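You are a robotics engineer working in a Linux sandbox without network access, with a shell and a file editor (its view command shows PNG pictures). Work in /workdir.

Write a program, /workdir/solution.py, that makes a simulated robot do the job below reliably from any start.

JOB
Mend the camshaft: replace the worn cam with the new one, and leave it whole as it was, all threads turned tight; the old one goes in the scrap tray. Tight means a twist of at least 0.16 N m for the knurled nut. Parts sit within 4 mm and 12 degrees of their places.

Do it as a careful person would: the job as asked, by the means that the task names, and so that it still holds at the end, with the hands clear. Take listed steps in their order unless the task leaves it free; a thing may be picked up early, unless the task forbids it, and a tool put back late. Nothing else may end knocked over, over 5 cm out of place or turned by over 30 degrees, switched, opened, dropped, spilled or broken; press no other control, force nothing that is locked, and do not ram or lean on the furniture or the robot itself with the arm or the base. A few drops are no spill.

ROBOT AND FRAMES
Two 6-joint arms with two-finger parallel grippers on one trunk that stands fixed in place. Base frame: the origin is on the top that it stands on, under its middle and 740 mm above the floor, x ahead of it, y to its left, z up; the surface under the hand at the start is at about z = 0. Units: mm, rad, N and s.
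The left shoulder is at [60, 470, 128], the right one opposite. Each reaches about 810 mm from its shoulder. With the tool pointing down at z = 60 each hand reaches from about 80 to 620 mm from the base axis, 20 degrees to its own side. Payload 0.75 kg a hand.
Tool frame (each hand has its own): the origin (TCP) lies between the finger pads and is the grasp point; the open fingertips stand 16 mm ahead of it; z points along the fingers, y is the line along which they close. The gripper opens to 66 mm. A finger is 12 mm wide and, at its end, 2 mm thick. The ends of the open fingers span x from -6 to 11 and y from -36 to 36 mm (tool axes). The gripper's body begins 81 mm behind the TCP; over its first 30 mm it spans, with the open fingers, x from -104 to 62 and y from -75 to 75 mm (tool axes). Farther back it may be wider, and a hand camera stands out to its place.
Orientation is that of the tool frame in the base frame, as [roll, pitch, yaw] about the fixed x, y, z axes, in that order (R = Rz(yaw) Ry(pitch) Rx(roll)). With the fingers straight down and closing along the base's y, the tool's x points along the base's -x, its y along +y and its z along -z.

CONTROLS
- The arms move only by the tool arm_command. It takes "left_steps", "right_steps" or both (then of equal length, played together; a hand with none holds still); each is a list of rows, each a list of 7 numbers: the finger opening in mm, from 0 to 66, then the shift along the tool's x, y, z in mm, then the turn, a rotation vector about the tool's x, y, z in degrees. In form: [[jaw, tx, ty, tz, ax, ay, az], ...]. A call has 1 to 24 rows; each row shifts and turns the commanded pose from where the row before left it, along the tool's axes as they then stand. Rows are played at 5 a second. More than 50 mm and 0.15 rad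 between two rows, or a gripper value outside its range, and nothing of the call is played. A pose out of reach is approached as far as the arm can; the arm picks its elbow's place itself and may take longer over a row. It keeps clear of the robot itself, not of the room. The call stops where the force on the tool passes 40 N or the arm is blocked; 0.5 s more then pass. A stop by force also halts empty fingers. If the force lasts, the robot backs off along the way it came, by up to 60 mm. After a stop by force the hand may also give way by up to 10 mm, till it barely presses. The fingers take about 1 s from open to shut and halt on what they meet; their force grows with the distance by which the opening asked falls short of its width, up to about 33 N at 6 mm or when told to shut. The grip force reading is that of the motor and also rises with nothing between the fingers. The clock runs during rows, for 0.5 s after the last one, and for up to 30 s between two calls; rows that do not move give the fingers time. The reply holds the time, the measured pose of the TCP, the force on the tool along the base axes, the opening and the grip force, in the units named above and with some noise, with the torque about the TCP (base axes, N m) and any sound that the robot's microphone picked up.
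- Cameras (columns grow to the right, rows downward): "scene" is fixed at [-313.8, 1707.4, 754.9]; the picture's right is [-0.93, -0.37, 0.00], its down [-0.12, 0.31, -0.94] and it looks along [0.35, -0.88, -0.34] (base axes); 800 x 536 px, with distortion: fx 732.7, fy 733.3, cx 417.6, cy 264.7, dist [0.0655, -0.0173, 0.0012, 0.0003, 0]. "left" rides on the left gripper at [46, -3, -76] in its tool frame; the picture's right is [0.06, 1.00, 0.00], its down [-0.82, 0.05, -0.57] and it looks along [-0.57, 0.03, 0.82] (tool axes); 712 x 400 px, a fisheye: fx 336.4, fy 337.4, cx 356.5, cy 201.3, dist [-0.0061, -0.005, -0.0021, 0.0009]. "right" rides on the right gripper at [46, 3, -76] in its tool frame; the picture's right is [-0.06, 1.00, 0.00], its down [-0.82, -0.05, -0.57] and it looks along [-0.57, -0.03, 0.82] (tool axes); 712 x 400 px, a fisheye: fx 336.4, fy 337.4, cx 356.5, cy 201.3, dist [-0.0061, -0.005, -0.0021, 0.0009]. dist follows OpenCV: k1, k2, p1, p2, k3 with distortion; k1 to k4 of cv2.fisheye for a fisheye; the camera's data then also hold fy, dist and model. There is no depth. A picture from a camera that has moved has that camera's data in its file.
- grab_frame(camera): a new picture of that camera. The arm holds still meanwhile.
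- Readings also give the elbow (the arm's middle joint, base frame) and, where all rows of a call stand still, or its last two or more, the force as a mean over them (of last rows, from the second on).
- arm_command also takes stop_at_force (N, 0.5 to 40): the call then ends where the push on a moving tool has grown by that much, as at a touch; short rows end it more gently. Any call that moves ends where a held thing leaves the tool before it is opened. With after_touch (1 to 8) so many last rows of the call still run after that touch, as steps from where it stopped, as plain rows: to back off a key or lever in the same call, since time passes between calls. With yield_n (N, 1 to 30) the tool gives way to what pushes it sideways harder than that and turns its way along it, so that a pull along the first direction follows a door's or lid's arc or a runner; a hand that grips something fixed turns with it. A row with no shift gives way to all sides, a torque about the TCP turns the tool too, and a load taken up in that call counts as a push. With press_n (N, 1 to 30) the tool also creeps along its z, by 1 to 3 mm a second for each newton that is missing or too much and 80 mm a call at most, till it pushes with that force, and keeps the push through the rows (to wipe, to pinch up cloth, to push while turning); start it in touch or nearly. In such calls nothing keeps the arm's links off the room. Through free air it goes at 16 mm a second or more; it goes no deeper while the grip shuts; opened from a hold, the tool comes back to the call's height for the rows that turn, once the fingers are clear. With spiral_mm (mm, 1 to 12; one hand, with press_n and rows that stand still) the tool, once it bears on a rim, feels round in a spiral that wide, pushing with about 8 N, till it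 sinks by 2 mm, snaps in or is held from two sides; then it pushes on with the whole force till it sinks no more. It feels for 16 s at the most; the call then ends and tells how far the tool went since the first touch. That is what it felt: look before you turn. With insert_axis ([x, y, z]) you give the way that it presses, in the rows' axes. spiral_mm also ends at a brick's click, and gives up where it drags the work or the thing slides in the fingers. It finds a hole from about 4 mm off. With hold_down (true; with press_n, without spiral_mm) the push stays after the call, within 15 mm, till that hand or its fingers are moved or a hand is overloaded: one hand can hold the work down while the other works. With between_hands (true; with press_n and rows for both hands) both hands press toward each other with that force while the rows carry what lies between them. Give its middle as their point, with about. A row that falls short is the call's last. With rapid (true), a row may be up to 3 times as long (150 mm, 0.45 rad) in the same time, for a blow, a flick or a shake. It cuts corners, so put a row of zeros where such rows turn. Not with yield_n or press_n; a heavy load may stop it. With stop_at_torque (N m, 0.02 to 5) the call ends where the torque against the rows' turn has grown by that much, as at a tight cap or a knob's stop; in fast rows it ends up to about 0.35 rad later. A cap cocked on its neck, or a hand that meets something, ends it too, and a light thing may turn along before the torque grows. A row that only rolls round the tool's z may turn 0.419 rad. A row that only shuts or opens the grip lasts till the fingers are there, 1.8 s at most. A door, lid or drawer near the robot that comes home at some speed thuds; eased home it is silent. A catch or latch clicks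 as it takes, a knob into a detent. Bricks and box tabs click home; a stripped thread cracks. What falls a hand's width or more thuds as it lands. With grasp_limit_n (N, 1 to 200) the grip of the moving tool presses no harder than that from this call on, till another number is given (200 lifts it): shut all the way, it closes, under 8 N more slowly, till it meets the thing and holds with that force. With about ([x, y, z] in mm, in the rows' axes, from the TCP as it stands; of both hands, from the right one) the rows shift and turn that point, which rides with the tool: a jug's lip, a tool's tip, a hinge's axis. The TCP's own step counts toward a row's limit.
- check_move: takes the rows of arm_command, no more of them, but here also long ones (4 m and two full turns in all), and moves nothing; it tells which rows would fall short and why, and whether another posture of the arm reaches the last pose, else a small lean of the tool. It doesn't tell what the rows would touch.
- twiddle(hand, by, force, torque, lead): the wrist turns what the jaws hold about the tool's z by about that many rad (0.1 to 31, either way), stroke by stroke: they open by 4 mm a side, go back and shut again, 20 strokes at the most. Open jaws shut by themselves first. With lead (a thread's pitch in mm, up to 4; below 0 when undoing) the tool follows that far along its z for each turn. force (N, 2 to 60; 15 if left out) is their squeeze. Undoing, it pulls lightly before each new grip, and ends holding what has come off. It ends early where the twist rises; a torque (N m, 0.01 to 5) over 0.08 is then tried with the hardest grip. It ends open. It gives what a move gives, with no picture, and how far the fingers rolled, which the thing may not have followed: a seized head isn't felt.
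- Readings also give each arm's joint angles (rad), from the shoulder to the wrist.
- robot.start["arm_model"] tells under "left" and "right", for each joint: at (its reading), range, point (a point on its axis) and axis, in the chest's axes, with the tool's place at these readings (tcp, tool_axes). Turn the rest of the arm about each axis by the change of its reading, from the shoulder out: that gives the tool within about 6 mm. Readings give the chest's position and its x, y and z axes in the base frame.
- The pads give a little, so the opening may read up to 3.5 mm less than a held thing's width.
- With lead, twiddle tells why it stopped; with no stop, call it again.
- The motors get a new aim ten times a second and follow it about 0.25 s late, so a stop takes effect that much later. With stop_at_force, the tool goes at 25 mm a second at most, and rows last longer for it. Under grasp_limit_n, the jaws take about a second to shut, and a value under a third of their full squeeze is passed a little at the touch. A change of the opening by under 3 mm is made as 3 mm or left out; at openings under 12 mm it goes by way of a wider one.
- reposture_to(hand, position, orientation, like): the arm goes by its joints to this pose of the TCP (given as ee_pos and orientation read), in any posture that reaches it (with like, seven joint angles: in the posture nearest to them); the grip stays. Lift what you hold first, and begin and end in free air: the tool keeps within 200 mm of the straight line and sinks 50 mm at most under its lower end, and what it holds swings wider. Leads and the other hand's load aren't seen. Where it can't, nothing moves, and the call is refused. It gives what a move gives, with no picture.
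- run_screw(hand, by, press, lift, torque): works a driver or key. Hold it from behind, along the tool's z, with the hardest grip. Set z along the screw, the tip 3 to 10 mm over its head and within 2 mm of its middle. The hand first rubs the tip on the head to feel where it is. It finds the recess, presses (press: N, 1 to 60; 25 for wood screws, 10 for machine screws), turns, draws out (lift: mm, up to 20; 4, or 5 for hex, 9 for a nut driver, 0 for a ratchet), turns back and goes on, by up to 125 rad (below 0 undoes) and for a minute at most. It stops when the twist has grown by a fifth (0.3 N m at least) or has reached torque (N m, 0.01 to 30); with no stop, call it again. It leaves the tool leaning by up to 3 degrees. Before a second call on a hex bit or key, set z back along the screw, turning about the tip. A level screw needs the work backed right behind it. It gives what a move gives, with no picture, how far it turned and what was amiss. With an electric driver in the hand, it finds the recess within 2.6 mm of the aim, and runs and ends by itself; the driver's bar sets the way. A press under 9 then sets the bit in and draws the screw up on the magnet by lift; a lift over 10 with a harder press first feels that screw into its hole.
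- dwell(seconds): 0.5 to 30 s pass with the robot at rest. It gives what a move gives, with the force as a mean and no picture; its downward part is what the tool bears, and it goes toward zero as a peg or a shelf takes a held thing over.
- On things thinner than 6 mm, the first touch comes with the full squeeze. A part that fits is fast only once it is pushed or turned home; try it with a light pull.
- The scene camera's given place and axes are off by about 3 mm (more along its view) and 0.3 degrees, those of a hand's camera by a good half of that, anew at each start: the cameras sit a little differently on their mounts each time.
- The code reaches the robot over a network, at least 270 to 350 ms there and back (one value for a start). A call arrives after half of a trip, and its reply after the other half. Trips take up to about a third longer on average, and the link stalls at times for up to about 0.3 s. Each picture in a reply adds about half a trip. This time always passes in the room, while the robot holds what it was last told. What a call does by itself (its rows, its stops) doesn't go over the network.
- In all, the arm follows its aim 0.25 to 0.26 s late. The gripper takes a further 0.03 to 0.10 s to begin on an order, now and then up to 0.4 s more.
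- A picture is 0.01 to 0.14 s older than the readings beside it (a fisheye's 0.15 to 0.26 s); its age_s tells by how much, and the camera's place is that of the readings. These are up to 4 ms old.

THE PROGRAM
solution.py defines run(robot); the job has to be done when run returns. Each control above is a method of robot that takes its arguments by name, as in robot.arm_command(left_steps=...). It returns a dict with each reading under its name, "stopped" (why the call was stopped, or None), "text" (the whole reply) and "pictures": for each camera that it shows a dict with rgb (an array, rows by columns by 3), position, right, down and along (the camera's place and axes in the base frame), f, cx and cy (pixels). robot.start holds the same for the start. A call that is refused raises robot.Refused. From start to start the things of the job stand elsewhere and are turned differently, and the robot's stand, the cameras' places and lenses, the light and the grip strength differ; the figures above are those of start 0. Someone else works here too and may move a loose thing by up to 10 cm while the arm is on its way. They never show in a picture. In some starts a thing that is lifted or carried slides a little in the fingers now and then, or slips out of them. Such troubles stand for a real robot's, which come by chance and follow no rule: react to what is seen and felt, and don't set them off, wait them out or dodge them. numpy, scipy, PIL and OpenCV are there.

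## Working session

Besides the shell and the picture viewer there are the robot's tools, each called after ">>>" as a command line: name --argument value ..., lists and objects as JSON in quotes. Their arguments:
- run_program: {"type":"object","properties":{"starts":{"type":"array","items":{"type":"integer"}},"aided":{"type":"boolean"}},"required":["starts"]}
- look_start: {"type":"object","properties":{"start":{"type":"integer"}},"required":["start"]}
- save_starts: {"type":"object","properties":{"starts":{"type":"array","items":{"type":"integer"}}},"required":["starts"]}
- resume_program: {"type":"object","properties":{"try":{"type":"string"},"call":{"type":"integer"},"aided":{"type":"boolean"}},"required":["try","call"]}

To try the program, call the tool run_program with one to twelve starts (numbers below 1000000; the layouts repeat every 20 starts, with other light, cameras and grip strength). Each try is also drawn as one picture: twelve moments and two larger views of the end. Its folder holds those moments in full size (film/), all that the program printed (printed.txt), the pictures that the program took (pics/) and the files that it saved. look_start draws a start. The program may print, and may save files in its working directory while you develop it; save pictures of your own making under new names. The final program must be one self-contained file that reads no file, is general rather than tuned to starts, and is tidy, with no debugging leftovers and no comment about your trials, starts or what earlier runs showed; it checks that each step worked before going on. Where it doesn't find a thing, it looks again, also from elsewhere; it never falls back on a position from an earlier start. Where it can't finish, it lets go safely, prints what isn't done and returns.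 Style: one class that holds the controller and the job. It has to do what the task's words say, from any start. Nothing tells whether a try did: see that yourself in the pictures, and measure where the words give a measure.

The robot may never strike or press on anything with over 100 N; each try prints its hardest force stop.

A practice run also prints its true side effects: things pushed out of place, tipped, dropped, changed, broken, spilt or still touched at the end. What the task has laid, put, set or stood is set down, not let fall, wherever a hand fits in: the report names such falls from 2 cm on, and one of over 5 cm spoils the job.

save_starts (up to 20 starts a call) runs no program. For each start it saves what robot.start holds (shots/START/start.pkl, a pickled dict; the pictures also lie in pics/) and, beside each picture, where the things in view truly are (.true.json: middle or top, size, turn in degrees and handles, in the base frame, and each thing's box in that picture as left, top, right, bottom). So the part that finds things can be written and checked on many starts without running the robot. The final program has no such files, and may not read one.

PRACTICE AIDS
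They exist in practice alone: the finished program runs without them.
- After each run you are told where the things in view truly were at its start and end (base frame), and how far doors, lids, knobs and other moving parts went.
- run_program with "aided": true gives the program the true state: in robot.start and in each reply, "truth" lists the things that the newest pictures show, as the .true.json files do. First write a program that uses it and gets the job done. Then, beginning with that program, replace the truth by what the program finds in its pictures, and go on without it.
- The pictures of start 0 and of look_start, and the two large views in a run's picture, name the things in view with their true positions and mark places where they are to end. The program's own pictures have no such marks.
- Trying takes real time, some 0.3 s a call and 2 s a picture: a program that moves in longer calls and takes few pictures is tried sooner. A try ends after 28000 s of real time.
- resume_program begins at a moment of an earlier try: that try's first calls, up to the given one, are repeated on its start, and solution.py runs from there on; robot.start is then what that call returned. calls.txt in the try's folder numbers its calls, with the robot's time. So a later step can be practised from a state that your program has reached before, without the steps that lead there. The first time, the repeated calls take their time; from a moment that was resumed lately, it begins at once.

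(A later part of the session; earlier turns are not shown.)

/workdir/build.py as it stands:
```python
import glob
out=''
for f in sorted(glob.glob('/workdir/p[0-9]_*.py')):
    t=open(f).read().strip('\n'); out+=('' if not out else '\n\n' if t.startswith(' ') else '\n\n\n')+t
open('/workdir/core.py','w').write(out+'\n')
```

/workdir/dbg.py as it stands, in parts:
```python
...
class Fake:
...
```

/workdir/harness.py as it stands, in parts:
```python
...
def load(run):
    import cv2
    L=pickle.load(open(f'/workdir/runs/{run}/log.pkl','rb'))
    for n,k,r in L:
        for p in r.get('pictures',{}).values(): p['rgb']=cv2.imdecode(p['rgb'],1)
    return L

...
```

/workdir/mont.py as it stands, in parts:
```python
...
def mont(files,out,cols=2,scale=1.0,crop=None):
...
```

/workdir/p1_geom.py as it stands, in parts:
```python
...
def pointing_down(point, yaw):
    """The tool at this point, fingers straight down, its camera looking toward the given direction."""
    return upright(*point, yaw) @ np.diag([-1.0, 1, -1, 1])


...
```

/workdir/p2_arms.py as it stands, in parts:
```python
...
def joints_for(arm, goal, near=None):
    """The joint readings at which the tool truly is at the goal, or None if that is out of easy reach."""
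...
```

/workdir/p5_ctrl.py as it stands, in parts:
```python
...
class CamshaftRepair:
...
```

```bash
cd /workdir && cat p3_vision.py p4_shapes.py
```

```text
# ---------------------------------------------------------------- pictures

def ramp(value, none, full):
    return np.clip((value - none) / (full - none), 0, 1)


def table_colour(rgb):
    """The commonest tan of a picture: all other colours are judged against it, whatever the light."""
    pixels = cv2.blur(rgb, (5, 5))[::4, ::4].reshape(-1, 3)
    pixels = pixels[(pixels[:, 1] > 60) & (pixels.max(1) < 250)]
    tints = np.log((pixels[:, ::2] + 4) / (pixels[:, 1:2] + 4))
    counts, reds, blues = np.histogram2d(*tints.T, (40, 35), ((-0.1, 0.3), (-0.43, -0.08)))
    warm_enough = reds[:-1, None] - blues[None, :-1] > 0.1
    peak = np.unravel_index(np.argmax(ndimage.gaussian_filter(counts, 1.5) * warm_enough), counts.shape)
    tan = np.linalg.norm(tints - [reds[peak[0]], blues[peak[1]]], axis=1) < 0.05
    return np.median(pixels[tan], axis=0) if tan.any() else np.array([150.0, 142, 117])


def shades_of(tone):
    """For each colour that matters, how much each pixel looks like it (0 to 1)."""
    r, g, b = cv2.split(cv2.GaussianBlur(tone, (0, 0), 0.8))
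    red, warm, light = np.log(r / g), np.log(r / b), (r + g + b) / 3
    tan = ramp(abs(red), 0.12, 0.06) * ramp(warm, -0.17, -0.07) * ramp(warm, 0.28, 0.14)
    plain = ramp(warm, -0.07, -0.17) * ramp(warm, -0.75, -0.55) * ramp(abs(red + 0.08), 0.3, 0.18)
    dark = ramp(light, 0.55, 0.35) * ramp(abs(red), 0.5, 0.3) * ramp(warm, 0.5, 0.25)
    return dict(
        table=tan * ramp(light, 0.3, 0.45), grey=plain * ramp(light, 0.35, 0.55), white=plain * ramp(light, 0.95, 1.35),
        dark=dark, steel=np.maximum(plain, dark), light=3 * np.log(np.minimum(np.minimum(r, g), b)),
        red=ramp(red, 0.25, 0.5) * ramp(np.log(g / b), 0.4, 0.2), green=ramp(red, -0.25, -0.5) * ramp(np.log(g / b), -0.2, -0.05),
        golden=ramp(np.log(g / b), 0.12, 0.4) * ramp(red, -0.25, -0.1))


def project(view, points):
    """Pixels of points that are given in the camera's frame."""
    off = np.hypot(points[..., 0], points[..., 1]) + 1e-9
    angle = np.minimum(np.arctan2(off, points[..., 2]), 1.5)
    bent = angle * np.polyval([*view.dist[::-1], 1], angle * angle)
    return points[..., :2] * (bent / off)[..., None] * view.focus + view.centre


def sample(image, pixels, outside=0):
    grid = pixels.reshape(-1, pixels.shape[-2], 2).astype(np.float32)
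    values = cv2.remap(image, grid, None, cv2.INTER_LINEAR, borderValue=(outside,) * 4)
    return values.reshape(pixels.shape[:-1] + image.shape[2:])


def cover(view, corners, margin=3):
    """Mark what a convex body, given by its corners in the camera's frame, hides."""
    mask = np.zeros(view.clear.shape, np.uint8)
    for low, high in zip(*[np.linspace(*corners, 7)[first:first + 6] for first in (0, 1)]):
        pixels = project(view, np.vstack([low, high, (low + np.roll(low, 1, 0)) / 2, (high + np.roll(high, 1, 0)) / 2]))
        cv2.fillConvexPoly(mask, cv2.convexHull(pixels.round().astype(np.int32)), 1)
    view.clear[cv2.dilate(mask, np.ones((2 * margin + 1,) * 2)) > 0] = 0


def make_view(picture, tool, width):
    """A picture made ready for the searches. `tool` is the tool's pose in the camera's frame."""
    rgb = picture["rgb"].astype(np.float32)
    tone = ((rgb + 8) / (table_colour(rgb) + 8)).astype(np.float32)
    view = Record(tone=tone, shades=shades_of(tone), focus=np.array([picture["f"], picture["fy"]]),
                  centre=np.array([picture["cx"], picture["cy"]]), dist=np.array(picture["dist"]))
    rows, columns = np.indices(rgb.shape[:2])
    view.clear = (np.hypot(columns - view.centre[0], rows - view.centre[1]) < 1.03 * view.focus[0]).astype(np.float32)
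    for side in (-1, 1):
        cover(view, carry(tool, (FINGER + [0, width / 2, 0]) * [1, side, 1]))
    return view


def support(view, patches, pose, trials):
    """How well the picture bears out a thing's coloured patches, for trial steps away from a pose (camera frame)."""
    turns = pose[:3, :3] @ Rotation.from_rotvec(trials[:, 3:]).as_matrix()
    shifts = carry(pose, trials[:, :3])
    total = np.zeros(len(trials))
    for points, shade, weight in patches:
        if len(points):
            pixels = project(view, points @ turns.transpose(0, 2, 1) + shifts[:, None])
            likeness = 0.3 + (view.shades[shade] - 0.3) * view.clear
            total += weight * sample(likeness, pixels, 0.3).mean(1)
    return total / sum(max(weight, 0) for _, _, weight in patches)


def shifts(extent, spacing, turns=(0.0,)):
    """Trial steps over a level square, each with these turns about the upright."""
    line = np.arange(-extent, extent + 0.01, spacing)
    x, y, turn = (values.ravel() for values in np.meshgrid(line, line, turns))
    return np.c_[x, y, np.zeros((len(x), 3)), turn]


def guesses(view, world, thing, middle, extent, count=3):
    """The likeliest poses of a thing that stands level within `extent` of a pose, with their scores, the best first.

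    `world` is the frame of that pose as seen from the camera.
    """
    round_patches, turned_patches = thing.patches(None)
    spacing = thing.radius / 6
    trials, found = shifts(extent, spacing), []
    scores = support(view, round_patches, world @ middle, trials) - 3e-4 * np.hypot(*trials[:, :2].T)
    for _ in range(count):
        step = trials[np.argmax(scores)]
        scores[np.hypot(*(trials - step)[:, :2].T) < thing.radius] = -np.inf
        place, near = stepped(middle, step), shifts(spacing, spacing / 2, thing.turns)
        fits = support(view, round_patches + turned_patches, world @ place, near)
        found.append((fits.max(), stepped(place, near[np.argmax(fits)])))
    return found


def home_in(view, patches, pose, spread):
    """The step from a pose at which the patches fit best, by rounds of trials drawn from its covariance."""
    draw, mean, scatter = np.random.default_rng(0), np.zeros(6), spread
    stiffness = np.linalg.inv(spread)
    for _ in range(7):
        trials = draw.multivariate_normal(mean, scatter, 400, method="eigh")
        score = support(view, patches, pose, trials) - 0.004 * ((trials @ stiffness) * trials).sum(1)
        best = trials[np.argsort(-score)[:40]]
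        mean, scatter = best.mean(0), 1.3 * np.cov(best.T) + 0.002 * spread
    return mean


def edge_offsets(view, pixels, normals, shade, reach):
    """How far along its outward normal each edge point is seen (nan: not at all). No shade means a thin dark line."""
    along = np.arange(-reach - 4, reach + 4.1, 0.5)
    lines = pixels[:, None] + normals[:, None] * along[:, None]
    beside = normals[:, None, ::-1] * [1, -1]
    tone = np.mean([sample(view.tone, lines + side * beside) for side in (-1, 0, 1)], axis=0)
    likeness = sample(view.shades[shade or "light"], lines)
    inner, outer = np.roll(likeness, 5, 1), np.roll(likeness, -5, 1)
    if shade:
        slope = np.linalg.norm(ndimage.gaussian_filter1d(tone, 1.5, axis=1, order=1), axis=2)
        strength = slope * ramp(inner - outer, 0.1, 0.35)
    else:
        dip = ndimage.gaussian_filter1d(tone.mean(2), 1.5, axis=1, order=2)
        strength = 2 * dip * ramp(np.minimum(inner, outer) - likeness, 0.05, 0.2)
    peak = np.argmax((strength * (1 - 0.5 * (along / (reach + 4)) ** 2))[:, 8:-8], axis=1) + 8
    rows = np.arange(len(peak))
    before, top, after = (strength[rows, peak + shift] for shift in (-1, 0, 1))
    offset = along[peak] + 0.25 * (before - after) / np.minimum(before - 2 * top + after, -1e-6)
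    found = (top > 0.012) & (top >= np.maximum(before, after)) & (sample(view.clear, lines)[rows, peak] > 0.99)
    return np.where(found, offset, np.nan)


def fit_edges(view, outline, pose, spread, step=None, reaches=(7, 4, 3, 2)):
    """Fit a thing's edges to the picture.

    `outline(eye)` lists the edges that show from a place in the thing's frame, as points, outward directions and
    the shade inside. `pose` (camera frame) and its covariance `spread` tell what is known before.
    """
    step = np.zeros(6) if step is None else step.copy()
    stiffness, nudges = np.linalg.inv(spread), np.diag([0.1] * 3 + [1e-3] * 3)
    for reach in reaches:
        now, slopes, offsets = stepped(pose, step), [np.zeros((0, 6))], [np.zeros(0)]
        for points, tangents, outward, shade in outline(invert(now)[:3, 3]):
            if not len(points):
                continue
            pixels = project(view, carry(now, points))
            normals = (project(view, carry(now, points + 0.1 * tangents)) - pixels)[:, ::-1] * [1, -1]
            normals *= np.sign(((project(view, carry(now, points + 0.1 * outward)) - pixels) * normals).sum(1))[:, None]
            normals /= np.linalg.norm(normals, axis=1)[:, None] + 1e-12
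            shown = (sample(view.clear, pixels + 3 * normals) > 0.99) & (sample(view.clear, pixels - 3 * normals) > 0.99)
            moves = [((project(view, carry(stepped(pose, step + nudge), points)) - pixels) * normals).sum(1) / nudge.sum()
                     for nudge in nudges]
            slopes.append(np.transpose(moves)[shown])
            offsets.append(edge_offsets(view, pixels, normals, shade, reach)[shown])
        slopes, offsets = np.vstack(slopes), np.concatenate(offsets)
        sought, found = len(offsets), np.isfinite(offsets)
        slopes, offsets, change = slopes[found], offsets[found], np.zeros(6)
        for scale in np.geomspace(reach, reach / 5, 8):
            weights = 1 / (1 + ((offsets - slopes @ change) / scale) ** 2) ** 2 / 0.6 ** 2
            knowledge = slopes.T @ (slopes * weights[:, None])
            change = np.linalg.solve(knowledge + stiffness, slopes.T @ (weights * offsets) - stiffness @ step)
        step += change
    good = int((abs(offsets - slopes @ change) < 0.8).sum())
    return Record(pose=stepped(pose, step), step=step, knowledge=knowledge, good=good, share=good / max(sought, 1))
# ---------------------------------------------------------------- what the things look like

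UP = np.array([0.0, 0, 1])
# One finger from its tip back, y counted outward from the pad (tool frame).
FINGER = np.array([[[-1.6, 0, 16], [8.4, 0, 16], [8.4, 2, 16], [-1.6, 2, 16]],
                   [[-19, 0, -76], [28, 0, -76], [28, 55, -76], [-19, 55, -76]]], float)
# The housing's frame stands on the table under the shaft, with x toward the column of switches.
DIAL_RADIUS, DIAL_HEIGHT = 58.7, 50.5
FLANGE = ((-62.0, -85.7, 0), (86.0, 85.7, 5))
BODY = ((-62.0, -64, 5), (84, 64, 50))
SWITCHES = ((52.0, -16, 50), (79, 16, 158))
PLATE = ((80.0, -21.8, 50), (85.0, 21.8, 158))
STACK = ((-25.0, -25, 60), (25, 25, 172))
TRAY = ((-65.0, -55, 0), (65, 55, 35))
CAM_RADIUS, CAM_HEIGHT, SPACER_HEIGHT = 23.0, 11.0, 10.0
HEX_TOP, NUT_SEAT, NUT_START, STUD_TOP, PITCH = 156.0, 156.0, 164.0, 171.4, 1.25


def ring(radius, height, count=24):
    angles = np.linspace(0, 2 * np.pi, count, endpoint=False)
    return np.c_[radius * np.cos(angles), radius * np.sin(angles), np.full(count, float(height))]


def rectangle(box, height, margin=0.0, spacing=8.0):
    """Points along the sides of a box's footprint, and their outward directions."""
    (x0, y0, _), (x1, y1, _) = box
    corners = np.array([[x0, y0], [x1, y0], [x1, y1], [x0, y1]]) + margin * np.array([[-1, -1], [1, -1], [1, 1], [-1, 1]])
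    sides = [stretch(first, second, max(int(np.linalg.norm(second - first) / spacing), 2), 1)
             for first, second in zip(corners, np.roll(corners, -1, 0))]
    return np.vstack([points for points, _ in sides]) + height * UP, np.vstack([normals for _, normals in sides])


def stretch(first, second, count, side):
    """Points inside a level line and their normals to its right; mirrored in y if side is -1."""
    points = np.c_[np.linspace(first, second, count + 2)[1:-1], np.zeros(count)]
    normal = np.cross(points[1] - points[0], UP)
    return points * [1, side, 1], np.tile(normal / np.linalg.norm(normal) * [1, side, 1], (count, 1))


def unhidden(eye, points, boxes, margin=1.5):
    """Which points can be seen from the eye past these boxes."""
    free = np.ones(len(points), bool)
    rays = eye - points + 1e-9
    for low, high in boxes:
        first, second = (np.subtract(low, margin) - points) / rays, (np.add(high, margin) - points) / rays
        free &= np.maximum(first, second).min(1) < np.maximum(np.minimum(first, second).max(1), 0)
    return free


def edge(points, outward, shade, shown=slice(None), tangents=None):
    tangents = np.cross(UP, outward) if tangents is None else tangents
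    return points[shown], tangents[shown], outward[shown], shade


def silhouette(eye, points, outward, bottom, top):
    """Lift the points of an upright body's footprint to the height at which the eye sees its outline."""
    facing = ((eye - points) * outward).sum(1) > 0
    return np.c_[points[:, :2], np.where(facing == (eye[2] > top), bottom, top)]


def housing_outline(eye):
    tall = [STACK, SWITCHES, PLATE]
    rim = ring(DIAL_RADIUS, DIAL_HEIGHT, 90)
    spokes = np.vstack([ring(radius, DIAL_HEIGHT, 6) for radius in np.arange(26, 37, 2)])
    across = np.cross(UP, spokes) / np.hypot(*spokes[:, :2].T)[:, None]
    flange, flange_out = rectangle(FLANGE, 0, spacing=6)
    flange = silhouette(eye, flange, flange_out, 0, FLANGE[1][2])
    plate, plate_out = rectangle(PLATE, PLATE[1][2], spacing=2)
    far = (((eye - plate) * plate_out).sum(1) < 0) & (plate_out[:, 0] > -0.5)
    stud = ring(3.08, 171.4, 14)
    return [edge(rim, ring(1, 0, 90), "light", unhidden(eye, rim, tall)),
            edge(spokes, across, None, unhidden(eye, spokes, tall)),
            edge(flange, flange_out, "grey", unhidden(eye, flange, tall + [BODY]) & (flange_out[:, 1] != 0)),
            edge(plate, plate_out, "grey", far & unhidden(eye, plate, [STACK])),
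            edge(stud, ring(1, 0, 14), "grey", np.full(14, np.hypot(*eye[:2]) < 0.7 * (eye[2] - 171)))]


def housing_patches(eye):
    """Coloured patches of the assembled unit: those that are round about the shaft, and the others."""
    tall = [STACK, SWITCHES, PLATE]
    around = np.vstack([rectangle(FLANGE, 0, margin, 22)[0] for margin in (7, 22)])
    column = np.vstack([rectangle(SWITCHES, height, -8, 6)[0] + [3, 0, 0] for height in (110, 158)])
    patches = [(np.vstack([ring(43, DIAL_HEIGHT, 16), ring(55, DIAL_HEIGHT)]), "white", 3, tall),
               (ring(63, DIAL_HEIGHT), "white", -1, tall), (ring(63, DIAL_HEIGHT), "grey", 1, tall),
               (np.vstack([ring(13, 173, 10), ring(20, 154, 12)]), "golden", 2, []),
               (rectangle(FLANGE, 5, -6, 22)[0], "grey", 2, tall), (around, "table", 2, tall + [BODY]),
               (column, "dark", 1, [STACK])]
    patches = [(points if eye is None else points[unhidden(eye, points, boxes, 0)], shade, weight)
               for points, shade, weight, boxes in patches]
    return patches[:4], patches[4:]


def tray_patches(eye):
    inside, around = rectangle(TRAY, 18, -10, 14)[0], rectangle(TRAY, 18, 20, 14)[0]
    return ([(np.vstack([ring(20, 18, 6), ring(45, 18, 14)]), "steel", 2), (ring(105, 18), "table", 1)],
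            [(inside, "steel", 2), (inside, "dark", 1), (around, "table", 2)])


def tray_outline(eye):
    rim, out = rectangle(TRAY, 0, spacing=6)
    straight = np.minimum(*(np.subtract(TRAY[1][:2], abs(rim[:, :2]))).T) + np.max(np.subtract(TRAY[1][:2], abs(rim[:, :2])), 1) > 12
    return [edge(silhouette(eye, rim, out, 0, TRAY[1][2]), out, "steel", straight)]


def make_part(name, shade, radius, height, neck=0.0):
    """A part of the stack. Its frame lies in the middle of its underside; a cam's x points to its lobe."""
    lobed = radius == CAM_RADIUS
    rim, out = ring(radius, 0, 72), ring(1, 0, 72)
    marks, mark_out = np.zeros((0, 3)), np.zeros((0, 3))
    if lobed:
        base_circle = abs(np.arctan2(out[:, 1], out[:, 0])) > 0.62
        rim, out = rim[base_circle], out[base_circle]
        for side in (-1, 1):
            for first, second, count in (((31, 0), (29.8, 8.5), 4), ((29.8, 8.5), (19.3, 12.5), 4)):
                points, normals = stretch(first, second, count, side)
                rim, out = np.vstack([rim, points]), np.vstack([out, normals])
            points, normals = stretch((29, 0), (14, 5), 7, side)
            marks, mark_out = np.vstack([marks, points + height * UP]), np.vstack([mark_out, -normals])

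    def outline(eye):
        return [edge(silhouette(eye, rim, out, neck, height), out, shade), edge(marks, mark_out, shade)]

    def patches(eye):
        face = np.vstack([ring(radius - 3, height, 20), ring(min(radius - 5, 12), height, 10)])
        around = ring(radius + (11 if lobed else 7), height / 2)
        if eye is not None:
            around = silhouette(eye, rim + 3 * out, out, neck, height)[::2]
        lobe = np.array([[x, y, height] for x in (24, 26.5) for y in (-7.5, -5, 5, 7.5)], float)
        mark = np.array([[16, -2, height], [16, 2, height], [19, 0, height], [22, 0, height]], float)
        return [(face, shade, 2), (around, shade, -2)], [(lobe, shade, 1), (mark, shade, -1)] if lobed else []

    return Record(name=name, shade=shade, radius=radius, height=height, neck=neck, lobed=lobed, outline=outline,
                  patches=patches, turns=np.radians(np.arange(0, 360, 6)) if lobed else (0.0,), place=None, seat=None)


def finger_outline(eye):
    """The tips of the open fingers and the flanks next to them (tool frame)."""
    back, edges = np.linspace(2, 22, 11)[:, None], []
    far, near, outer = FINGER[0, :3] + [0, OPEN / 2, 0]
    for side in ([1, 1, 1], [1, -1, 1]):
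        for points, outward in ((np.linspace(far, near, 10)[1:-1], [0, -1, 0]),
                                (far + back * [-0.18, 0, -1], [-1, -1, 0]), (outer + back * [0.17, 0.5, -1], [1, 0, 0])):
            edges.append(edge(points * side, np.tile(outward, (len(points), 1)) * side, "dark",
                              tangents=np.gradient(points, axis=0) * side))
    return edges
```

```bash
cd /workdir && cat p5_ctrl.py p6_see.py harness.py dbg.py solution.py t.py mont.py
```

```text
class Stuck(Exception):
    pass


class CamshaftRepair:
    def __init__(self, robot):
        self.robot = robot
        self.left, self.right = self.describe("left"), self.describe("right")
        self.take_in(robot.start)

    def describe(self, hand):
        start = self.robot.start
        model = start["arm_model"][hand]
        chest = rigid(start["chest position"])
        limits = np.array(model["range"])
        real = limits[:, 1] > limits[:, 0]
        axes, points = np.array(model["axis"])[real], carry(chest, model["point"])[real]
        limits = limits[real] + [0.08, -0.08]
        limits[2, 0] = 0.48
        picture = start["pictures"][hand]
        camera = framed(picture["position"], [picture["right"], picture["down"], picture["along"]])
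        return Record(
            hand=hand, real=real, limits=limits, rest=np.array(model["at"])[real], points=points, shoulder=points[1],
            axes=axes / np.linalg.norm(axes, axis=1)[:, None], tool=chest @ framed(model["tcp"], model["tool_axes"]),
            mount=invert(self.read_pose(start, hand)) @ camera, errors=np.zeros(len(SPREAD)), sag=SAG.copy(),
            covariance=np.diag(SPREAD ** 2), sightings=[], knows_housing=False, slip=np.zeros(6), aim=None, jaw=OPEN,
            views=[])

    @staticmethod
    def read_pose(reply, hand):
        return rigid(reply[hand + "_ee_pos"], Rotation.from_euler("xyz", reply[hand + "_orientation"]).as_rotvec())

    def take_in(self, reply):
        self.reply = reply
        for arm in (self.left, self.right):
            rough = np.array(reply[arm.hand + "_joint angles"])[arm.real]
            fine = inverse(arm, self.read_pose(reply, arm.hand), rough)
            arm.joints = rough if fine is None else fine
            arm.width = reply[arm.hand + "_width"]

    def where(self, arm):
        return tool_pose(arm, arm.joints)

    def anchor(self, arm):
        """Make the commanded pose, from which all rows count, a known one."""
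        aim = forward(arm, arm.joints + arm.sag)
        like = np.zeros(len(arm.real))
        like[arm.real] = arm.joints
        self.take_in(self.robot.reposture_to(
            hand=arm.hand, position=aim[:3, 3].tolist(),
            orientation=Rotation.from_matrix(aim[:3, :3]).as_euler("xyz").tolist(), like=like.tolist()))
        arm.aim = aim

    def command(self, arm, steps, **options):
        """Play steps (shift and rotation vector in the tool's axes). Tells whether they ran to their end."""
        for first in range(0, len(steps), 24):
            batch = steps[first:first + 24]
            rows = [[float(arm.jaw), *map(float, step[:3]), *map(float, np.degrees(step[3:]))] for step in batch]
            self.take_in(self.robot.arm_command(**{arm.hand + "_steps": rows}, **options))
            if self.reply["stopped"] or any("out of reach" in key for key in self.reply):
                arm.aim = forward(arm, arm.joints)
                return False
            for step in batch:
                arm.aim = arm.aim @ rigid(step[:3], step[3:])
        return True

    def follow(self, arm, path, learn):
        """Run through joint readings, aiming beyond each by the joints' sag and friction."""
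        steps, joints, aim = [], arm.joints, arm.aim
        for after in path:
            arm.slip = np.clip(arm.slip + (after - joints) / REVERSAL, -1, 1)
            goal = forward(arm, after + arm.sag + FRICTION * arm.slip)
            for parts in range(int(max(np.linalg.norm(between(aim, goal).reshape(2, 3), axis=1) / [48, 0.145])) + 1, 0, -1):
                steps.append(between(aim, goal) / parts)
                aim = aim @ rigid(steps[-1][:3], steps[-1][3:])
            joints = after
        done = self.command(arm, steps)
        if done:
            arm.sag += learn * (path[-1] - arm.joints)
        return done

    def swing(self, arm, joints, learn=0.5):
        """Go by the joints to these readings."""
        trace = [forward(arm, q) for q in np.linspace(arm.joints, joints, 7)]
        size = sum(np.linalg.norm(between(*pair).reshape(2, 3), axis=1) for pair in zip(trace, trace[1:]))
        return self.follow(arm, [arm.joints + part * (joints - arm.joints) for part in eased(max(size / [42, 0.135]))], learn)

    def slide(self, arm, goal, speed=60.0, learn=0.8):
        """Go along a straight line to a true pose nearby; the speed is in mm/s."""
        here = self.where(arm)
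        way = between(here, goal)
        path = [arm.joints]
        for part in eased(max(np.linalg.norm(way.reshape(2, 3), axis=1) / [speed / 5, 0.1])):
            path.append(joints_for(arm, here @ rigid(way[:3] * part, way[3:] * part), path[-1] + arm.errors[ZEROS]))
            if path[-1] is None:
                raise Stuck("a place is out of the arm's reach")
        return self.follow(arm, path[1:], learn)
    # ------------------------------------------------------------ seeing

    def look(self, arm):
        picture = self.robot.grab_frame(camera=arm.hand)["pictures"][arm.hand]
        view = make_view(picture, invert(mount_pose(arm, arm.errors)), arm.width)
        given = framed(picture["position"], [picture["right"], picture["down"], picture["along"]])
        joints = inverse(arm, given @ invert(arm.mount), arm.joints)
        view.joints = arm.joints if joints is None else joints
        return view

    @staticmethod
    def sight_fingers(arm, view):
        """Learn from the open fingers how the camera sits on the hand."""
        def predict(errors):
            return invert(mount_pose(arm, errors))

        whole = Record(**{**vars(view), "clear": np.ones_like(view.clear)})
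        fit = fit_edges(whole, finger_outline, *expect(arm, predict), reaches=(14, 8, 4, 2))
        if fit.share > 0.7:
            calibrate(arm, predict, fit)
        return fit

    @staticmethod
    def sight_housing(arm, view):
        """Find the housing in a view and learn from it where the hand truly is. Tells whether it was seen."""
        joints = view.joints

        def predict(errors):
            return invert(camera_pose(arm, joints, errors)) @ housing_pose(errors)

        pose, spread = expect(arm, predict)
        poses = [pose]
        if not arm.knows_housing:
            world = invert(camera_pose(arm, joints))
            poses = [world @ guess for guess in housing_guesses(view, world)]
            spread = np.diag([8, 8, 12, 0.05, 0.05, 0.1]) ** 2
        fits = []
        for pose in poses:
            rough = np.sqrt(np.trace(spread[:3, :3])) > 2
            step = home_in(view, housing_patches(invert(pose)[:3, 3]), pose, spread) if rough else None
            fits.append(fit_edges(view, housing_outline, pose, spread, step))
        fit = max(fits, key=lambda fit: fit.good)
        fit.ok = fit.share > 0.6 and fit.good > 45
        if not fit.ok:
            return fit
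        if not arm.knows_housing:
            found = camera_pose(arm, joints) @ fit.pose
            arm.errors[HOUSING], arm.knows_housing = (*found[:2, 3], heading(found)), True
        calibrate(arm, predict, fit)
        return fit
import pickle, numpy as np, time
class Logged:
    """records every call and reply"""
    def __init__(s, robot):
        s.robot=robot; s.Refused=robot.Refused; s.start=robot.start; s.log=[('start',{},robot.start)]
    def __getattr__(s,name):
        def call(**kw):
            r=getattr(s.robot,name)(**kw); s.log.append((name,kw,r)); return r
        return call
    def save(s):
        import cv2
        out=[]
        for n,k,r in s.log:
            r=dict(r); r['pictures']={c:dict(p,rgb=cv2.imencode('.png',p['rgb'])[1]) for c,p in r.get('pictures',{}).items()}; out.append((n,k,r))
        pickle.dump(out,open('log.pkl','wb'))
def load(run):
    import cv2
    L=pickle.load(open(f'/workdir/runs/{run}/log.pkl','rb'))
    for n,k,r in L:
        for p in r.get('pictures',{}).values(): p['rgb']=cv2.imdecode(p['rgb'],1)
    return L

def main(robot,body):
    """runs body(logged robot); prints go to out.txt, only the last lines are shown"""
    import contextlib,traceback
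    r=Logged(robot)
    with open('out.txt','w') as f, contextlib.redirect_stdout(f):
        try: body(r)
        except Exception: print(traceback.format_exc()[-900:])
    r.save(); print(''.join(open('out.txt').readlines()[-TAIL:])[-700:])
TAIL=3
from core import *
import core
from mont import mont
np.set_printoptions(precision=2,suppress=True,linewidth=220)
def overlay(pic,view,items,s=2,box=None):
    im=pic['rgb'][...,::-1].copy()
    im[cv2.morphologyEx(view.clear,cv2.MORPH_GRADIENT,np.ones((2,2)))>0]=(255,0,255)
    im=cv2.resize(im,None,fx=s,fy=s,interpolation=cv2.INTER_CUBIC)
    for pose,pts,col in items:
        for u in project(view,carry(pose,pts)):
            if abs(u).max()<3000: cv2.circle(im,tuple(np.round(((u+.5)*s-.5)*16).astype(int)),16,col,-1,cv2.LINE_AA,4)
    if box is not None:
        c=project(view,box[0][:3,3]); x,y=int(np.clip(c[0]-box[1]/2,0,712-box[1])*s),int(np.clip(c[1]-box[2]/2,0,400-box[2])*s); im=im[y:y+int(box[2]*s),x:x+int(box[1]*s)]
    return im
def outl(outline,pose): return np.vstack([e[0] for e in outline(invert(pose)[:3,3])])
def campose(p): return framed(p['position'],[p['right'],p['down'],p['along']])
class Fake:
    def __init__(s,start): s.start=start
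exec(open('/workdir/core.py').read()); exec(open('/workdir/harness.py').read())
np.set_printoptions(precision=1,suppress=True,linewidth=200)
def run(robot): main(robot,body)
def body(r):
    j=CamshaftRepair(r); L,R=j.left,j.right; d=np.radians
    T=pickle.load(open('/workdir/layouts.pkl','rb'))[int(__import__('os').getcwd().split('start')[-1])%20]
    S=np.array(T['cam switch housing']['centre'][:2])-[12,0]
    def look(a,p,yaw):
        q=reaching(a,p,d(yaw)); ok=j.swing(a,q); r.grab_frame(camera=a.hand)
        print(a.hand,np.array(p),yaw,ok,'err',j.where(a)[:3,3]-p,'sag',a.sag*1e3,j.reply['time'])
    j.anchor(R); j.anchor(L)
    look(L,(120,330,320),-90)
    look(R,(220,-150,310),90); look(R,(*(S+[0,-230]),250),60);  look(R,(*(S+[0,-230]),200),120); look(R,(220,-330,320),90); look(R,(300,-470,320),0)
    look(L,(200,130,310),-90); look(L,(*(S+[0,40]),280),-90)
    for y in (-170,-90,-30,30,80): look(L,(*S,225),y)
    look(L,(*(S+[-20,100]),300),60)
    for rep in range(2):
      for p,yaw,z0 in ((S,-30,205),((60,220),-90,40),((150,300),-20,40)):
        if p[0]==150 and T.get('timing chart',{'centre':[999]})['centre'][0]<400: continue
        j.swing(L,reaching(L,(*p,230),d(yaw))); o=[]
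        for dz in ((25,12,6,0) if z0>100 else (60,20,8,0)):
            g=pointing_down((*p,z0+dz),d(yaw))
            if joints_for(L,g) is None: continue
            j.slide(L,g,speed=150 if dz==60 else 40); e=between(g,j.where(L)); o.append('%s %s'%(e[:3],np.degrees(e[3:])))
            if dz==60 and rep==0: r.grab_frame(camera='left')
        print(p,' | '.join(o),'sag',L.sag*1e3)
        j.swing(L,reaching(L,(*p,230),d(yaw)))
from dbg import *
from harness import load
import pickle,time,sys
ims=[]; V=0; LAY=pickle.load(open('layouts.pkl','rb'))
for run in sys.argv[1:]:
    L=load(run); F=Fake(L[0][2]); j=CamshaftRepair(F); print(run,LAY[int(run.split('start')[1])%20]['cam switch housing']['centre'])
    for n,k,r in L:
        if n!='grab_frame':
            j.take_in(r); continue
        a=getattr(j,k['camera']); p=r['pictures'][a.hand]; t=time.time(); F.grab_frame=lambda camera:r
        v=j.look(a)
        if len(a.sightings)==0: f=j.sight_fingers(a,v); print('fingers',f.share,f.step); v=j.look(a)
        f=j.sight_housing(a,v); V and print(a.hand,f.ok,f.good,'%.2f'%f.share,f.step[:3],np.degrees(f.step[3:]),a.errors[15:17],'%.1f %.1fs'%(np.degrees(a.errors[17]),time.time()-t))
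        ims.append(overlay(p,v,[(f.pose,outl(housing_outline,f.pose),(0,255,255) if f.ok else (0,0,255))],1.3,(f.pose@rigid([0,0,80]),300,260)))
    for a in (j.left,j.right):
        print(np.degrees(a.errors[:6]),a.errors[6:9],np.degrees(a.errors[9:12]),a.errors[12:15])
        for pr,seen,w in a.sightings: b=between(seen,pr(a.errors)); print('   ',b[:3],np.degrees(b[3:]),'%.1f'%np.sqrt(b@w@b))
mont(ims[:16],'v/a.jpg',4)
import cv2,numpy as np,sys,glob
def mont(files,out,cols=2,scale=1.0,crop=None):
    ims=[]
    for f in files:
        im=cv2.imread(f) if isinstance(f,str) else f
        if crop: im=im[crop[1]:crop[3],crop[0]:crop[2]]
        im=cv2.resize(im,None,fx=scale,fy=scale,interpolation=cv2.INTER_CUBIC if scale>1 else cv2.INTER_AREA)
        if isinstance(f,str): cv2.putText(im,f.split('/')[-1],(3,14),0,0.5,(255,255,0),1)
        ims.append(im)
    h=max(i.shape[0] for i in ims); w=max(i.shape[1] for i in ims)
    ims=[cv2.copyMakeBorder(i,0,h-i.shape[0],0,w-i.shape[1],0) for i in ims]
    while len(ims)%cols: ims.append(ims[0]*0)
    cv2.imwrite(out,np.vstack([np.hstack(ims[i:i+cols]) for i in range(0,len(ims),cols)]))
if __name__=='__main__':
    mont(sys.argv[4:],sys.argv[1],int(sys.argv[2]),float(sys.argv[3]))
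```

View /workdir/start0/pics/000_scene.png

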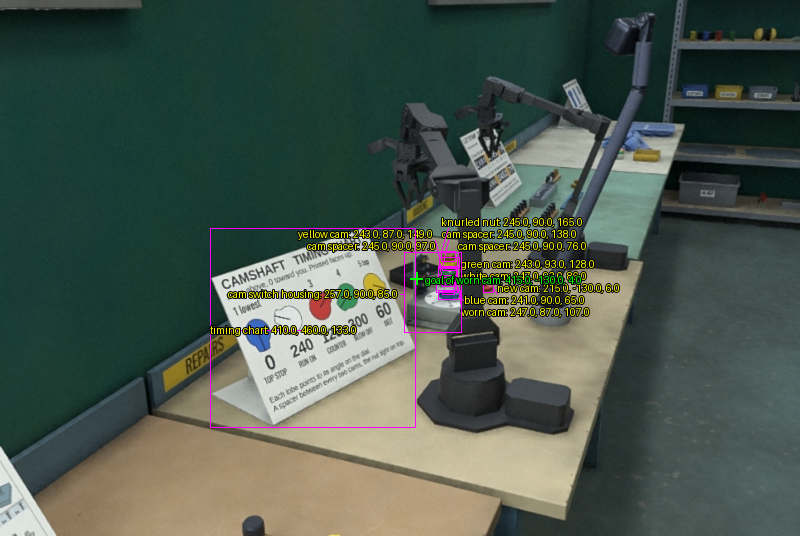

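```bash
cd /workdir && ls runs old v; python3 -c "
import pickle,numpy as np
L=pickle.load(open('layouts.pkl','rb'))
print(type(L), L[0].keys())
for k,v in L[0].items(): print(k,v)
"; cat lay.py
```

```text
old:
ba1.py
ba2.py
cam.py
dev2.py
devlib.py
kin.py
x1.pkl
x2.pkl

runs:
002_start0
003_start0
004_start0
005_start0
006_start0
007_start0
008_start21
008_start42
008_start63
009_start20
009_start25
009_start28
009_start33
010_start20
010_start25
010_start28
010_start33

v:
a.jpg
a.png
b.jpg
sc0.jpg
sc1.jpg
<class 'dict'> dict_keys(['blue cam', 'cam spacer', 'white cam', 'new cam', 'green cam', 'yellow cam', 'knurled nut', 'worn cam', 'scrap tray', 'cam switch housing', 'timing chart'])
blue cam {'name': 'blue cam', 'centre': [241.0, 90.0, 65.0], 'size': [46.0, 54.0, 11.0], 'yaw': -90.0, 'tilt': 0, 'foot_top_z': [60.0, 71.0], 'box': [253, -57, 300, 1]}
cam spacer {'name': 'cam spacer', 'centre': [245.0, 90.0, 138.0], 'size': [32.0, 32.0, 10.0], 'yaw': -90.0, 'tilt': 0, 'foot_top_z': [133.0, 143.0]}
white cam {'name': 'white cam', 'centre': [247.0, 93.0, 86.0], 'size': [46.0, 54.0, 11.0], 'yaw': 150.0, 'tilt': 0, 'foot_top_z': [81.0, 92.0], 'box': [271, -32, 302, 1]}
new cam {'name': 'new cam', 'centre': [215.0, -130.0, 6.0], 'size': [46.0, 54.0, 11.0], 'yaw': 144.0, 'tilt': 0, 'foot_top_z': [0.0, 11.0], 'box': [96, -45, 151, 11]}
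green cam {'name': 'green cam', 'centre': [243.0, 93.0, 128.0], 'size': [46.0, 54.0, 11.0], 'yaw': -150.0, 'tilt': 0, 'foot_top_z': [122.0, 133.0], 'box': [256, -57, 296, 3]}
yellow cam {'name': 'yellow cam', 'centre': [243.0, 87.0, 149.0], 'size': [46.0, 54.0, 11.0], 'yaw': -30.0, 'tilt': 0, 'foot_top_z': [143.0, 154.0], 'box': [196, -61, 284, 14]}
knurled nut {'name': 'knurled nut', 'centre': [245.0, 90.0, 165.0], 'size': [34.0, 34.0, 17.0], 'yaw': -90.0, 'tilt': 0, 'foot_top_z': [156.0, 173.0], 'box': [205, -53, 270, 5]}
worn cam {'name': 'worn cam', 'centre': [247.0, 87.0, 107.0], 'size': [46.0, 54.0, 11.0], 'yaw': 30.0, 'tilt': 0, 'foot_top_z': [101.0, 112.0], 'box': [263, -27, 290, 2]}
scrap tray {'name': 'scrap tray', 'top': [415.0, -130.0, 4.0], 'size': [118.0, 98.0], 'yaw': -110.0}
cam switch housing {'name': 'cam switch housing', 'centre': [257.0, 90.0, 85.0], 'size': [170.0, 160.0, 171.0], 'yaw': -90.0, 'tilt': 0, 'foot_top_z': [0.0, 171.0], 'box': [178, -87, 365, 92]}
timing chart {'name': 'timing chart', 'centre': [410.0, 460.0, 133.0], 'size': [420.0, 193.0, 265.0], 'yaw': -108.0, 'tilt': 0, 'foot_top_z': [0.0, 265.0], 'box': [394, -13, 671, 323]}
import json,glob,pickle,numpy as np,cv2
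from mont import mont
L={}
for s in range(20):
    T={}
    for f in glob.glob(f'shots/{s}/pics/*.true.json'):
        d=json.load(open(f)); d=d if isinstance(d,list) else d.get('things',d)
        for t in d: T[t['name']]=t
    L[s]=T
pickle.dump(L,open('layouts.pkl','wb'))
ims=[]
for s,T in L.items():
    im=np.full((260,400,3),235,np.uint8); k=0.33
    P=lambda x,y:(int(200-y*k),int(215-x*k))
    for y in (470,-470):
        cv2.circle(im,P(60,y),int(100*k),(90,90,90),-1); cv2.circle(im,P(60,y),int(565*k),(170,170,170),1)
    cv2.circle(im,P(0,0),int(42*k),(90,90,90),-1)
    for n,col in (('timing chart',(200,100,0)),('cam switch housing',(0,120,0)),('scrap tray',(0,0,0)),('new cam',(0,0,255))):
        if n not in T: print(s,'no',n); continue
        t=T[n]; c=np.array(t.get('centre',t.get('top'))[:2]); a=np.radians(t['yaw']); R=np.array([[np.cos(a),-np.sin(a)],[np.sin(a),np.cos(a)]])
        pts=[P(*(c+R@(np.array(t['size'][:2])*d/2))) for d in ([1,1],[1,-1],[-1,-1],[-1,1])]
        cv2.polylines(im,[np.array(pts)],True,col,1)
    st=pickle.load(open(f'shots/{s}/start.pkl','rb'))
    for h in ('left','right'): cv2.drawMarker(im,P(*st[h+'_ee_pos'][:2]),(255,0,255),0,8)
    cv2.putText(im,str(s),(4,16),0,0.6,(0,0,0),1); cv2.rectangle(im,(0,0),(399,259),(0,0,0),1); ims.append(im)
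mont(ims,'v/a.png',4)
st=pickle.load(open('shots/0/start.pkl','rb')); print(st['arm_model']); print({k:v for k,v in st['pictures']['left'].items() if k!='rgb'}); print(st.keys())
```

```bash
cd /workdir && python3 lay.py | cut -c1-300 | head -3; python3 - <<'E'
from harness import load
from mont import mont
ims=[]
for run in ('010_start28','010_start33'):
    L=load(run)
    P=[r['pictures'][k['camera']]['rgb'][...,::-1].copy() for n,k,r in L if n=='grab_frame']
    print(len(P)); ims+=P[:7]+P[-1:]
mont(ims,'v/a.jpg',4,0.62)
E
```

```text
11 no timing chart
13 no timing chart
17 no timing chart
15
16
```

View /workdir/v/a.png

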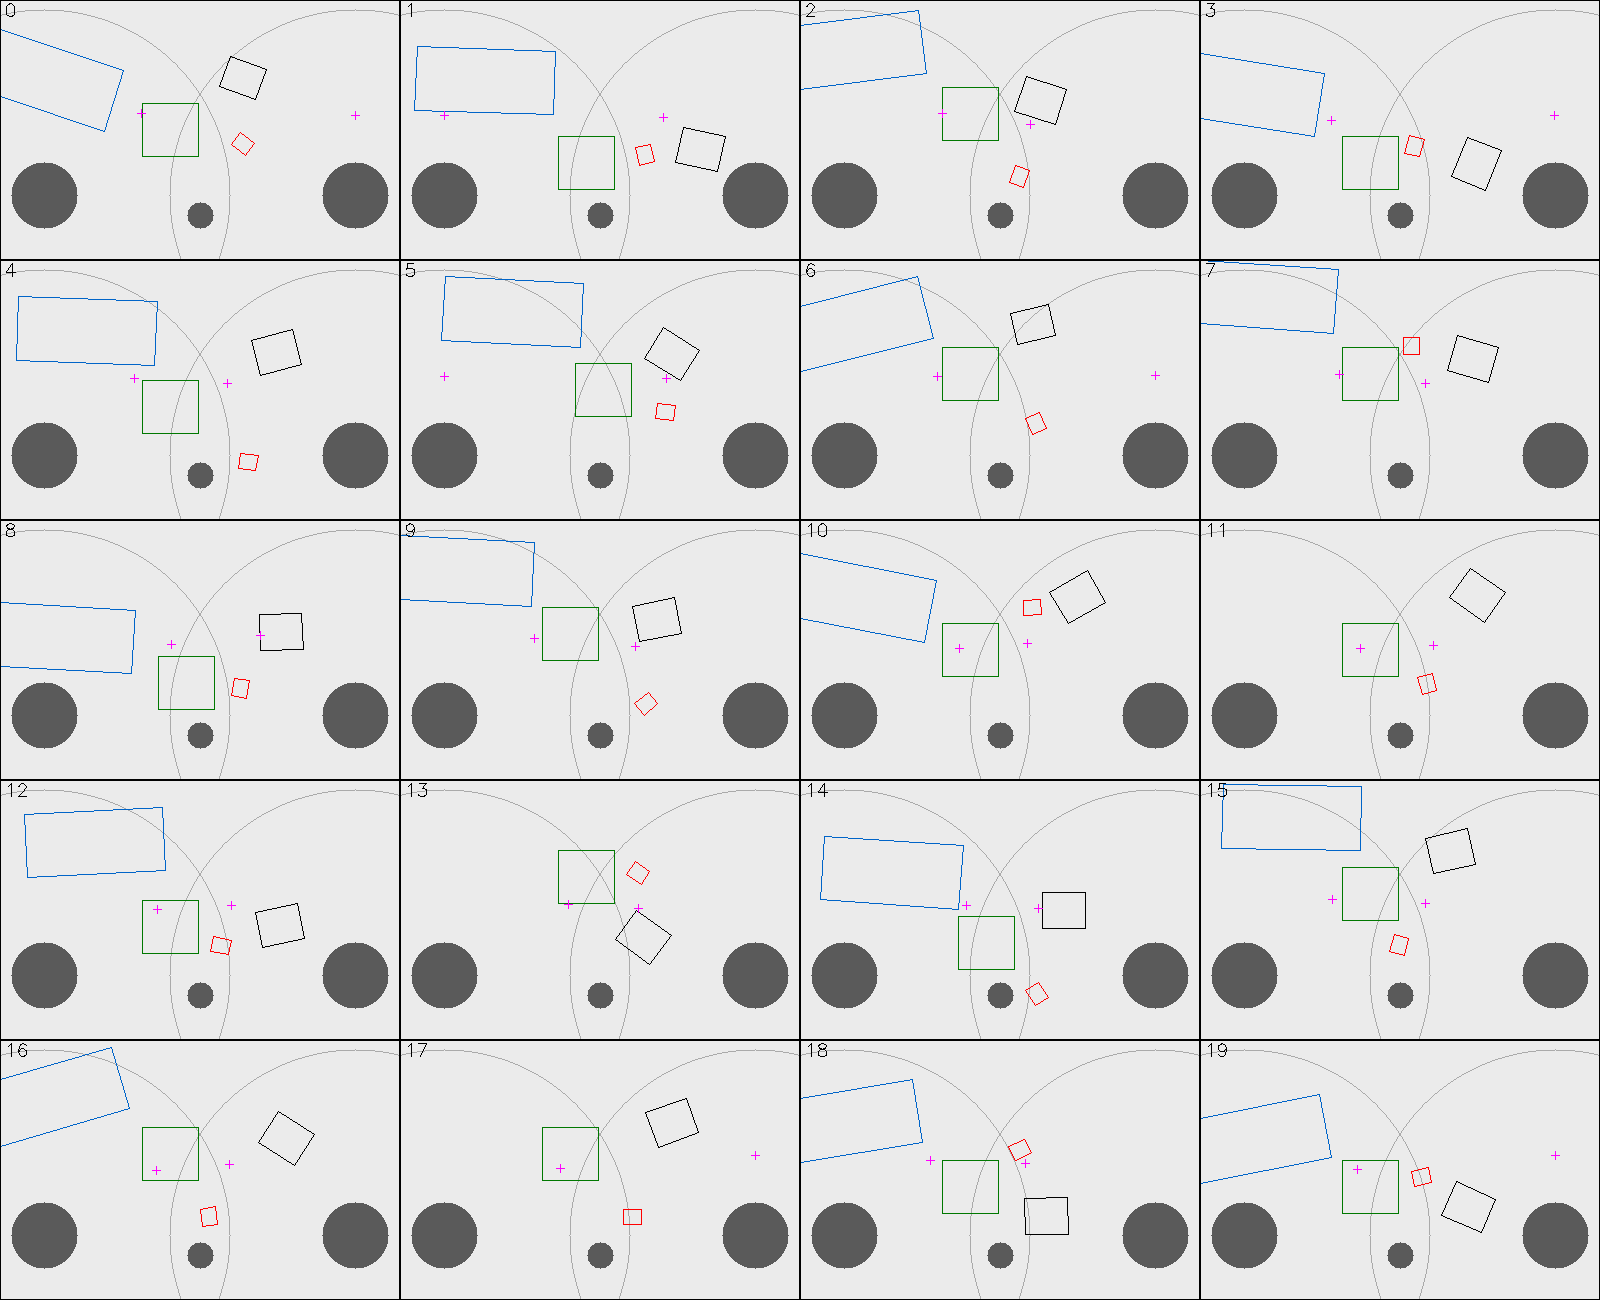

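View /workdir/v/a.jpg

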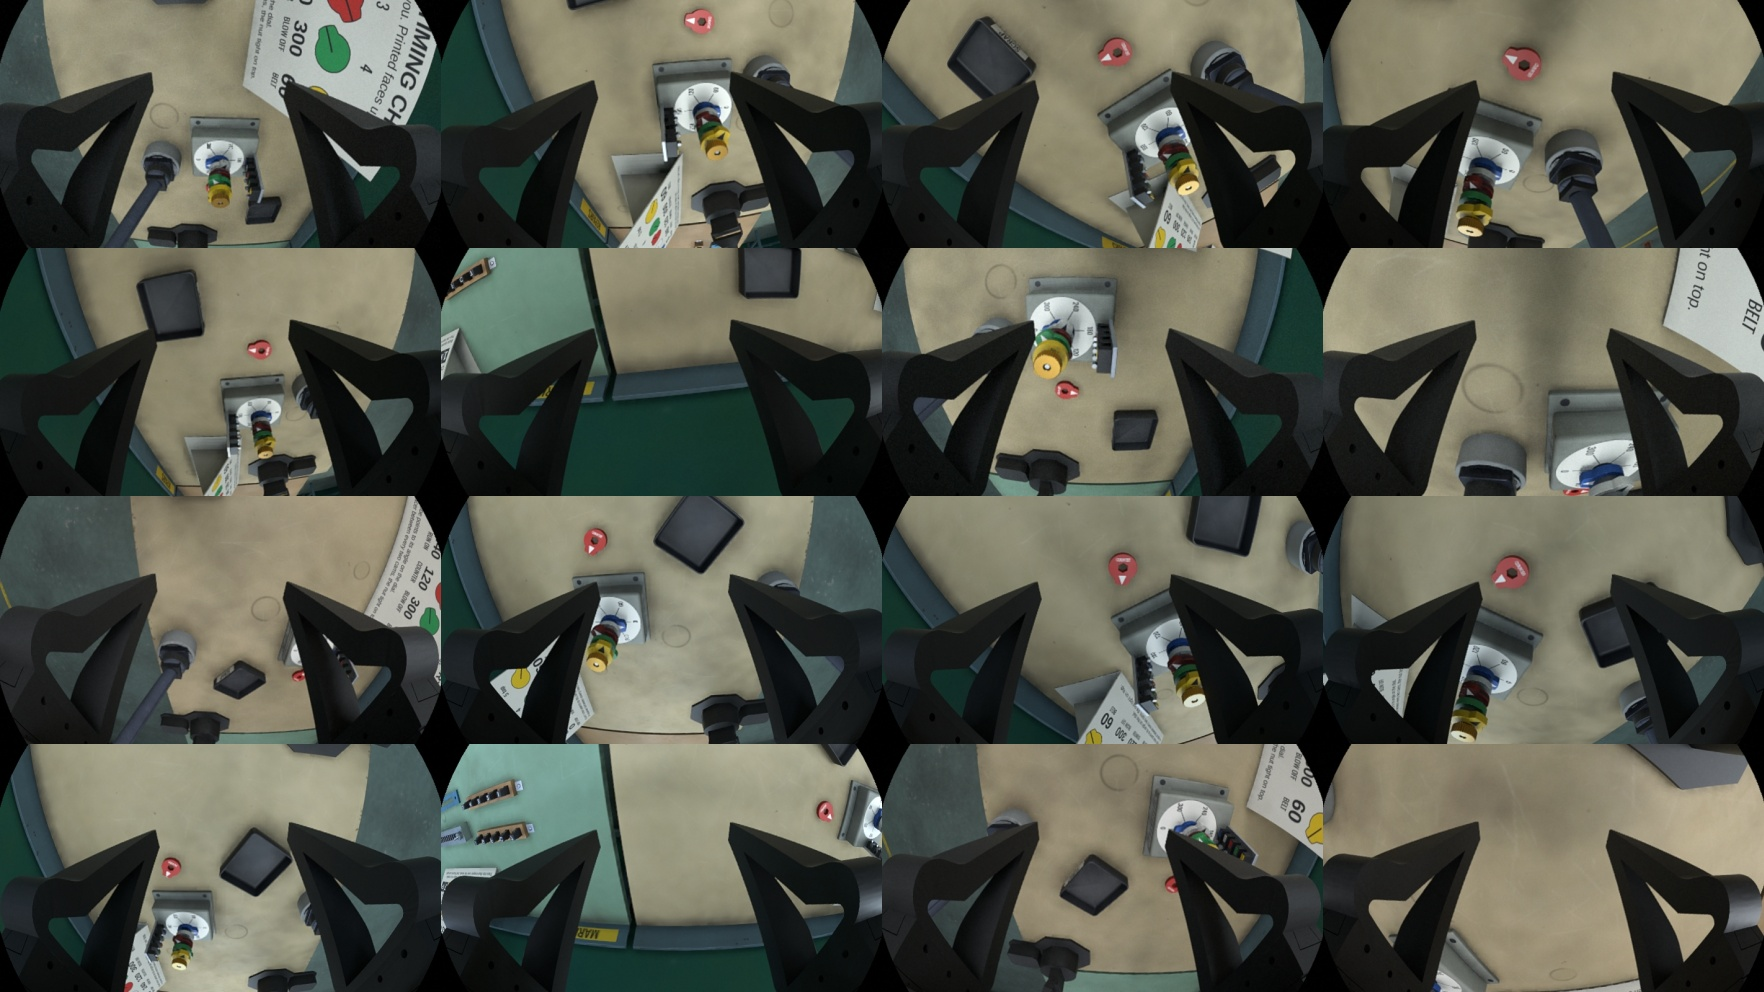

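```bash
cd /workdir && sed -i 's/sightings=\[\], knows_housing=False,/sightings=[], prior=np.zeros(len(SPREAD)),/' p5_ctrl.py && python3 build.py && python3 - <<'E'
from dbg import *
import pickle
st=pickle.load(open('shots/0/start.pkl','rb')); j=CamshaftRepair(Fake(st)); L=j.left
print(np.array(st['arm_model']['left']['range']).T); print(L.points,L.axes,L.tool)
LAY=pickle.load(open('layouts.pkl','rb'))
print([(s,int(np.hypot(T['cam switch housing']['centre'][0]-72,T['cam switch housing']['centre'][1]-470))) for s,T in LAY.items()])
L.limits[2,0]=-1
for r in (475,516,540,558,580,600):
    o=[]
    for z in (16,60,100,175,190,205,220,240):
        q=joints_for(L,pointing_down((60+r*0.5,470-r*0.866,z),-1))
        o.append('  -  ' if q is None else '%5.2f'%q[2])
    print(r,*o)
E
grep -rhi "out of reach\|out_of_reach" runs/*/printed.txt runs/*/out.txt 2>/dev/null | head -5 | cut -c1-400
```

```text
[[-3.05 -1.82  0.    0.03 -3.05 -1.83 -3.05]
 [ 3.05  1.22  0.    3.11  3.05  2.2   3.05]]
[[ 59.9 470.2  79.9]
 [ 59.9 470.2 127.9]
 [128.3 388.7 414.7]
 [248.  246.2 487.7]
 [307.9 174.9 524.3]
 [306.9 176.1 419.5]] [[ 0.    0.   -1.  ]
 [ 0.77  0.64  0.  ]
 [ 0.77  0.64  0.  ]
 [-0.6   0.71 -0.37]
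 [ 0.77  0.64  0.  ]
 [ 0.01 -0.01  1.  ]] [[ -1.     0.    -0.01 306.  ]
 [  0.     1.     0.01 177.3 ]
 [  0.01   0.01  -1.   324.5 ]
 [  0.     0.     0.     1.  ]]
[(0, 422), (1, 438), (2, 446), (3, 389), (4, 403), (5, 514), (6, 446), (7, 446), (8, 438), (9, 446), (10, 422), (11, 422), (12, 403), (13, 515), (14, 438), (15, 446), (16, 446), (17, 446), (18, 403), (19, 403)]
475  1.49  1.44  1.36  1.17  1.12  1.06  1.00  0.90
516  1.25  1.19  1.11  0.87  0.79  0.71  0.61  0.38
540  1.08  1.01  0.92  0.59  0.46   -     -     -  
558  0.93  0.85  0.73   -     -     -     -     -  
580  0.70  0.57  0.29   -     -     -     -     -  
600   -     -     -     -     -     -     -     -  
```

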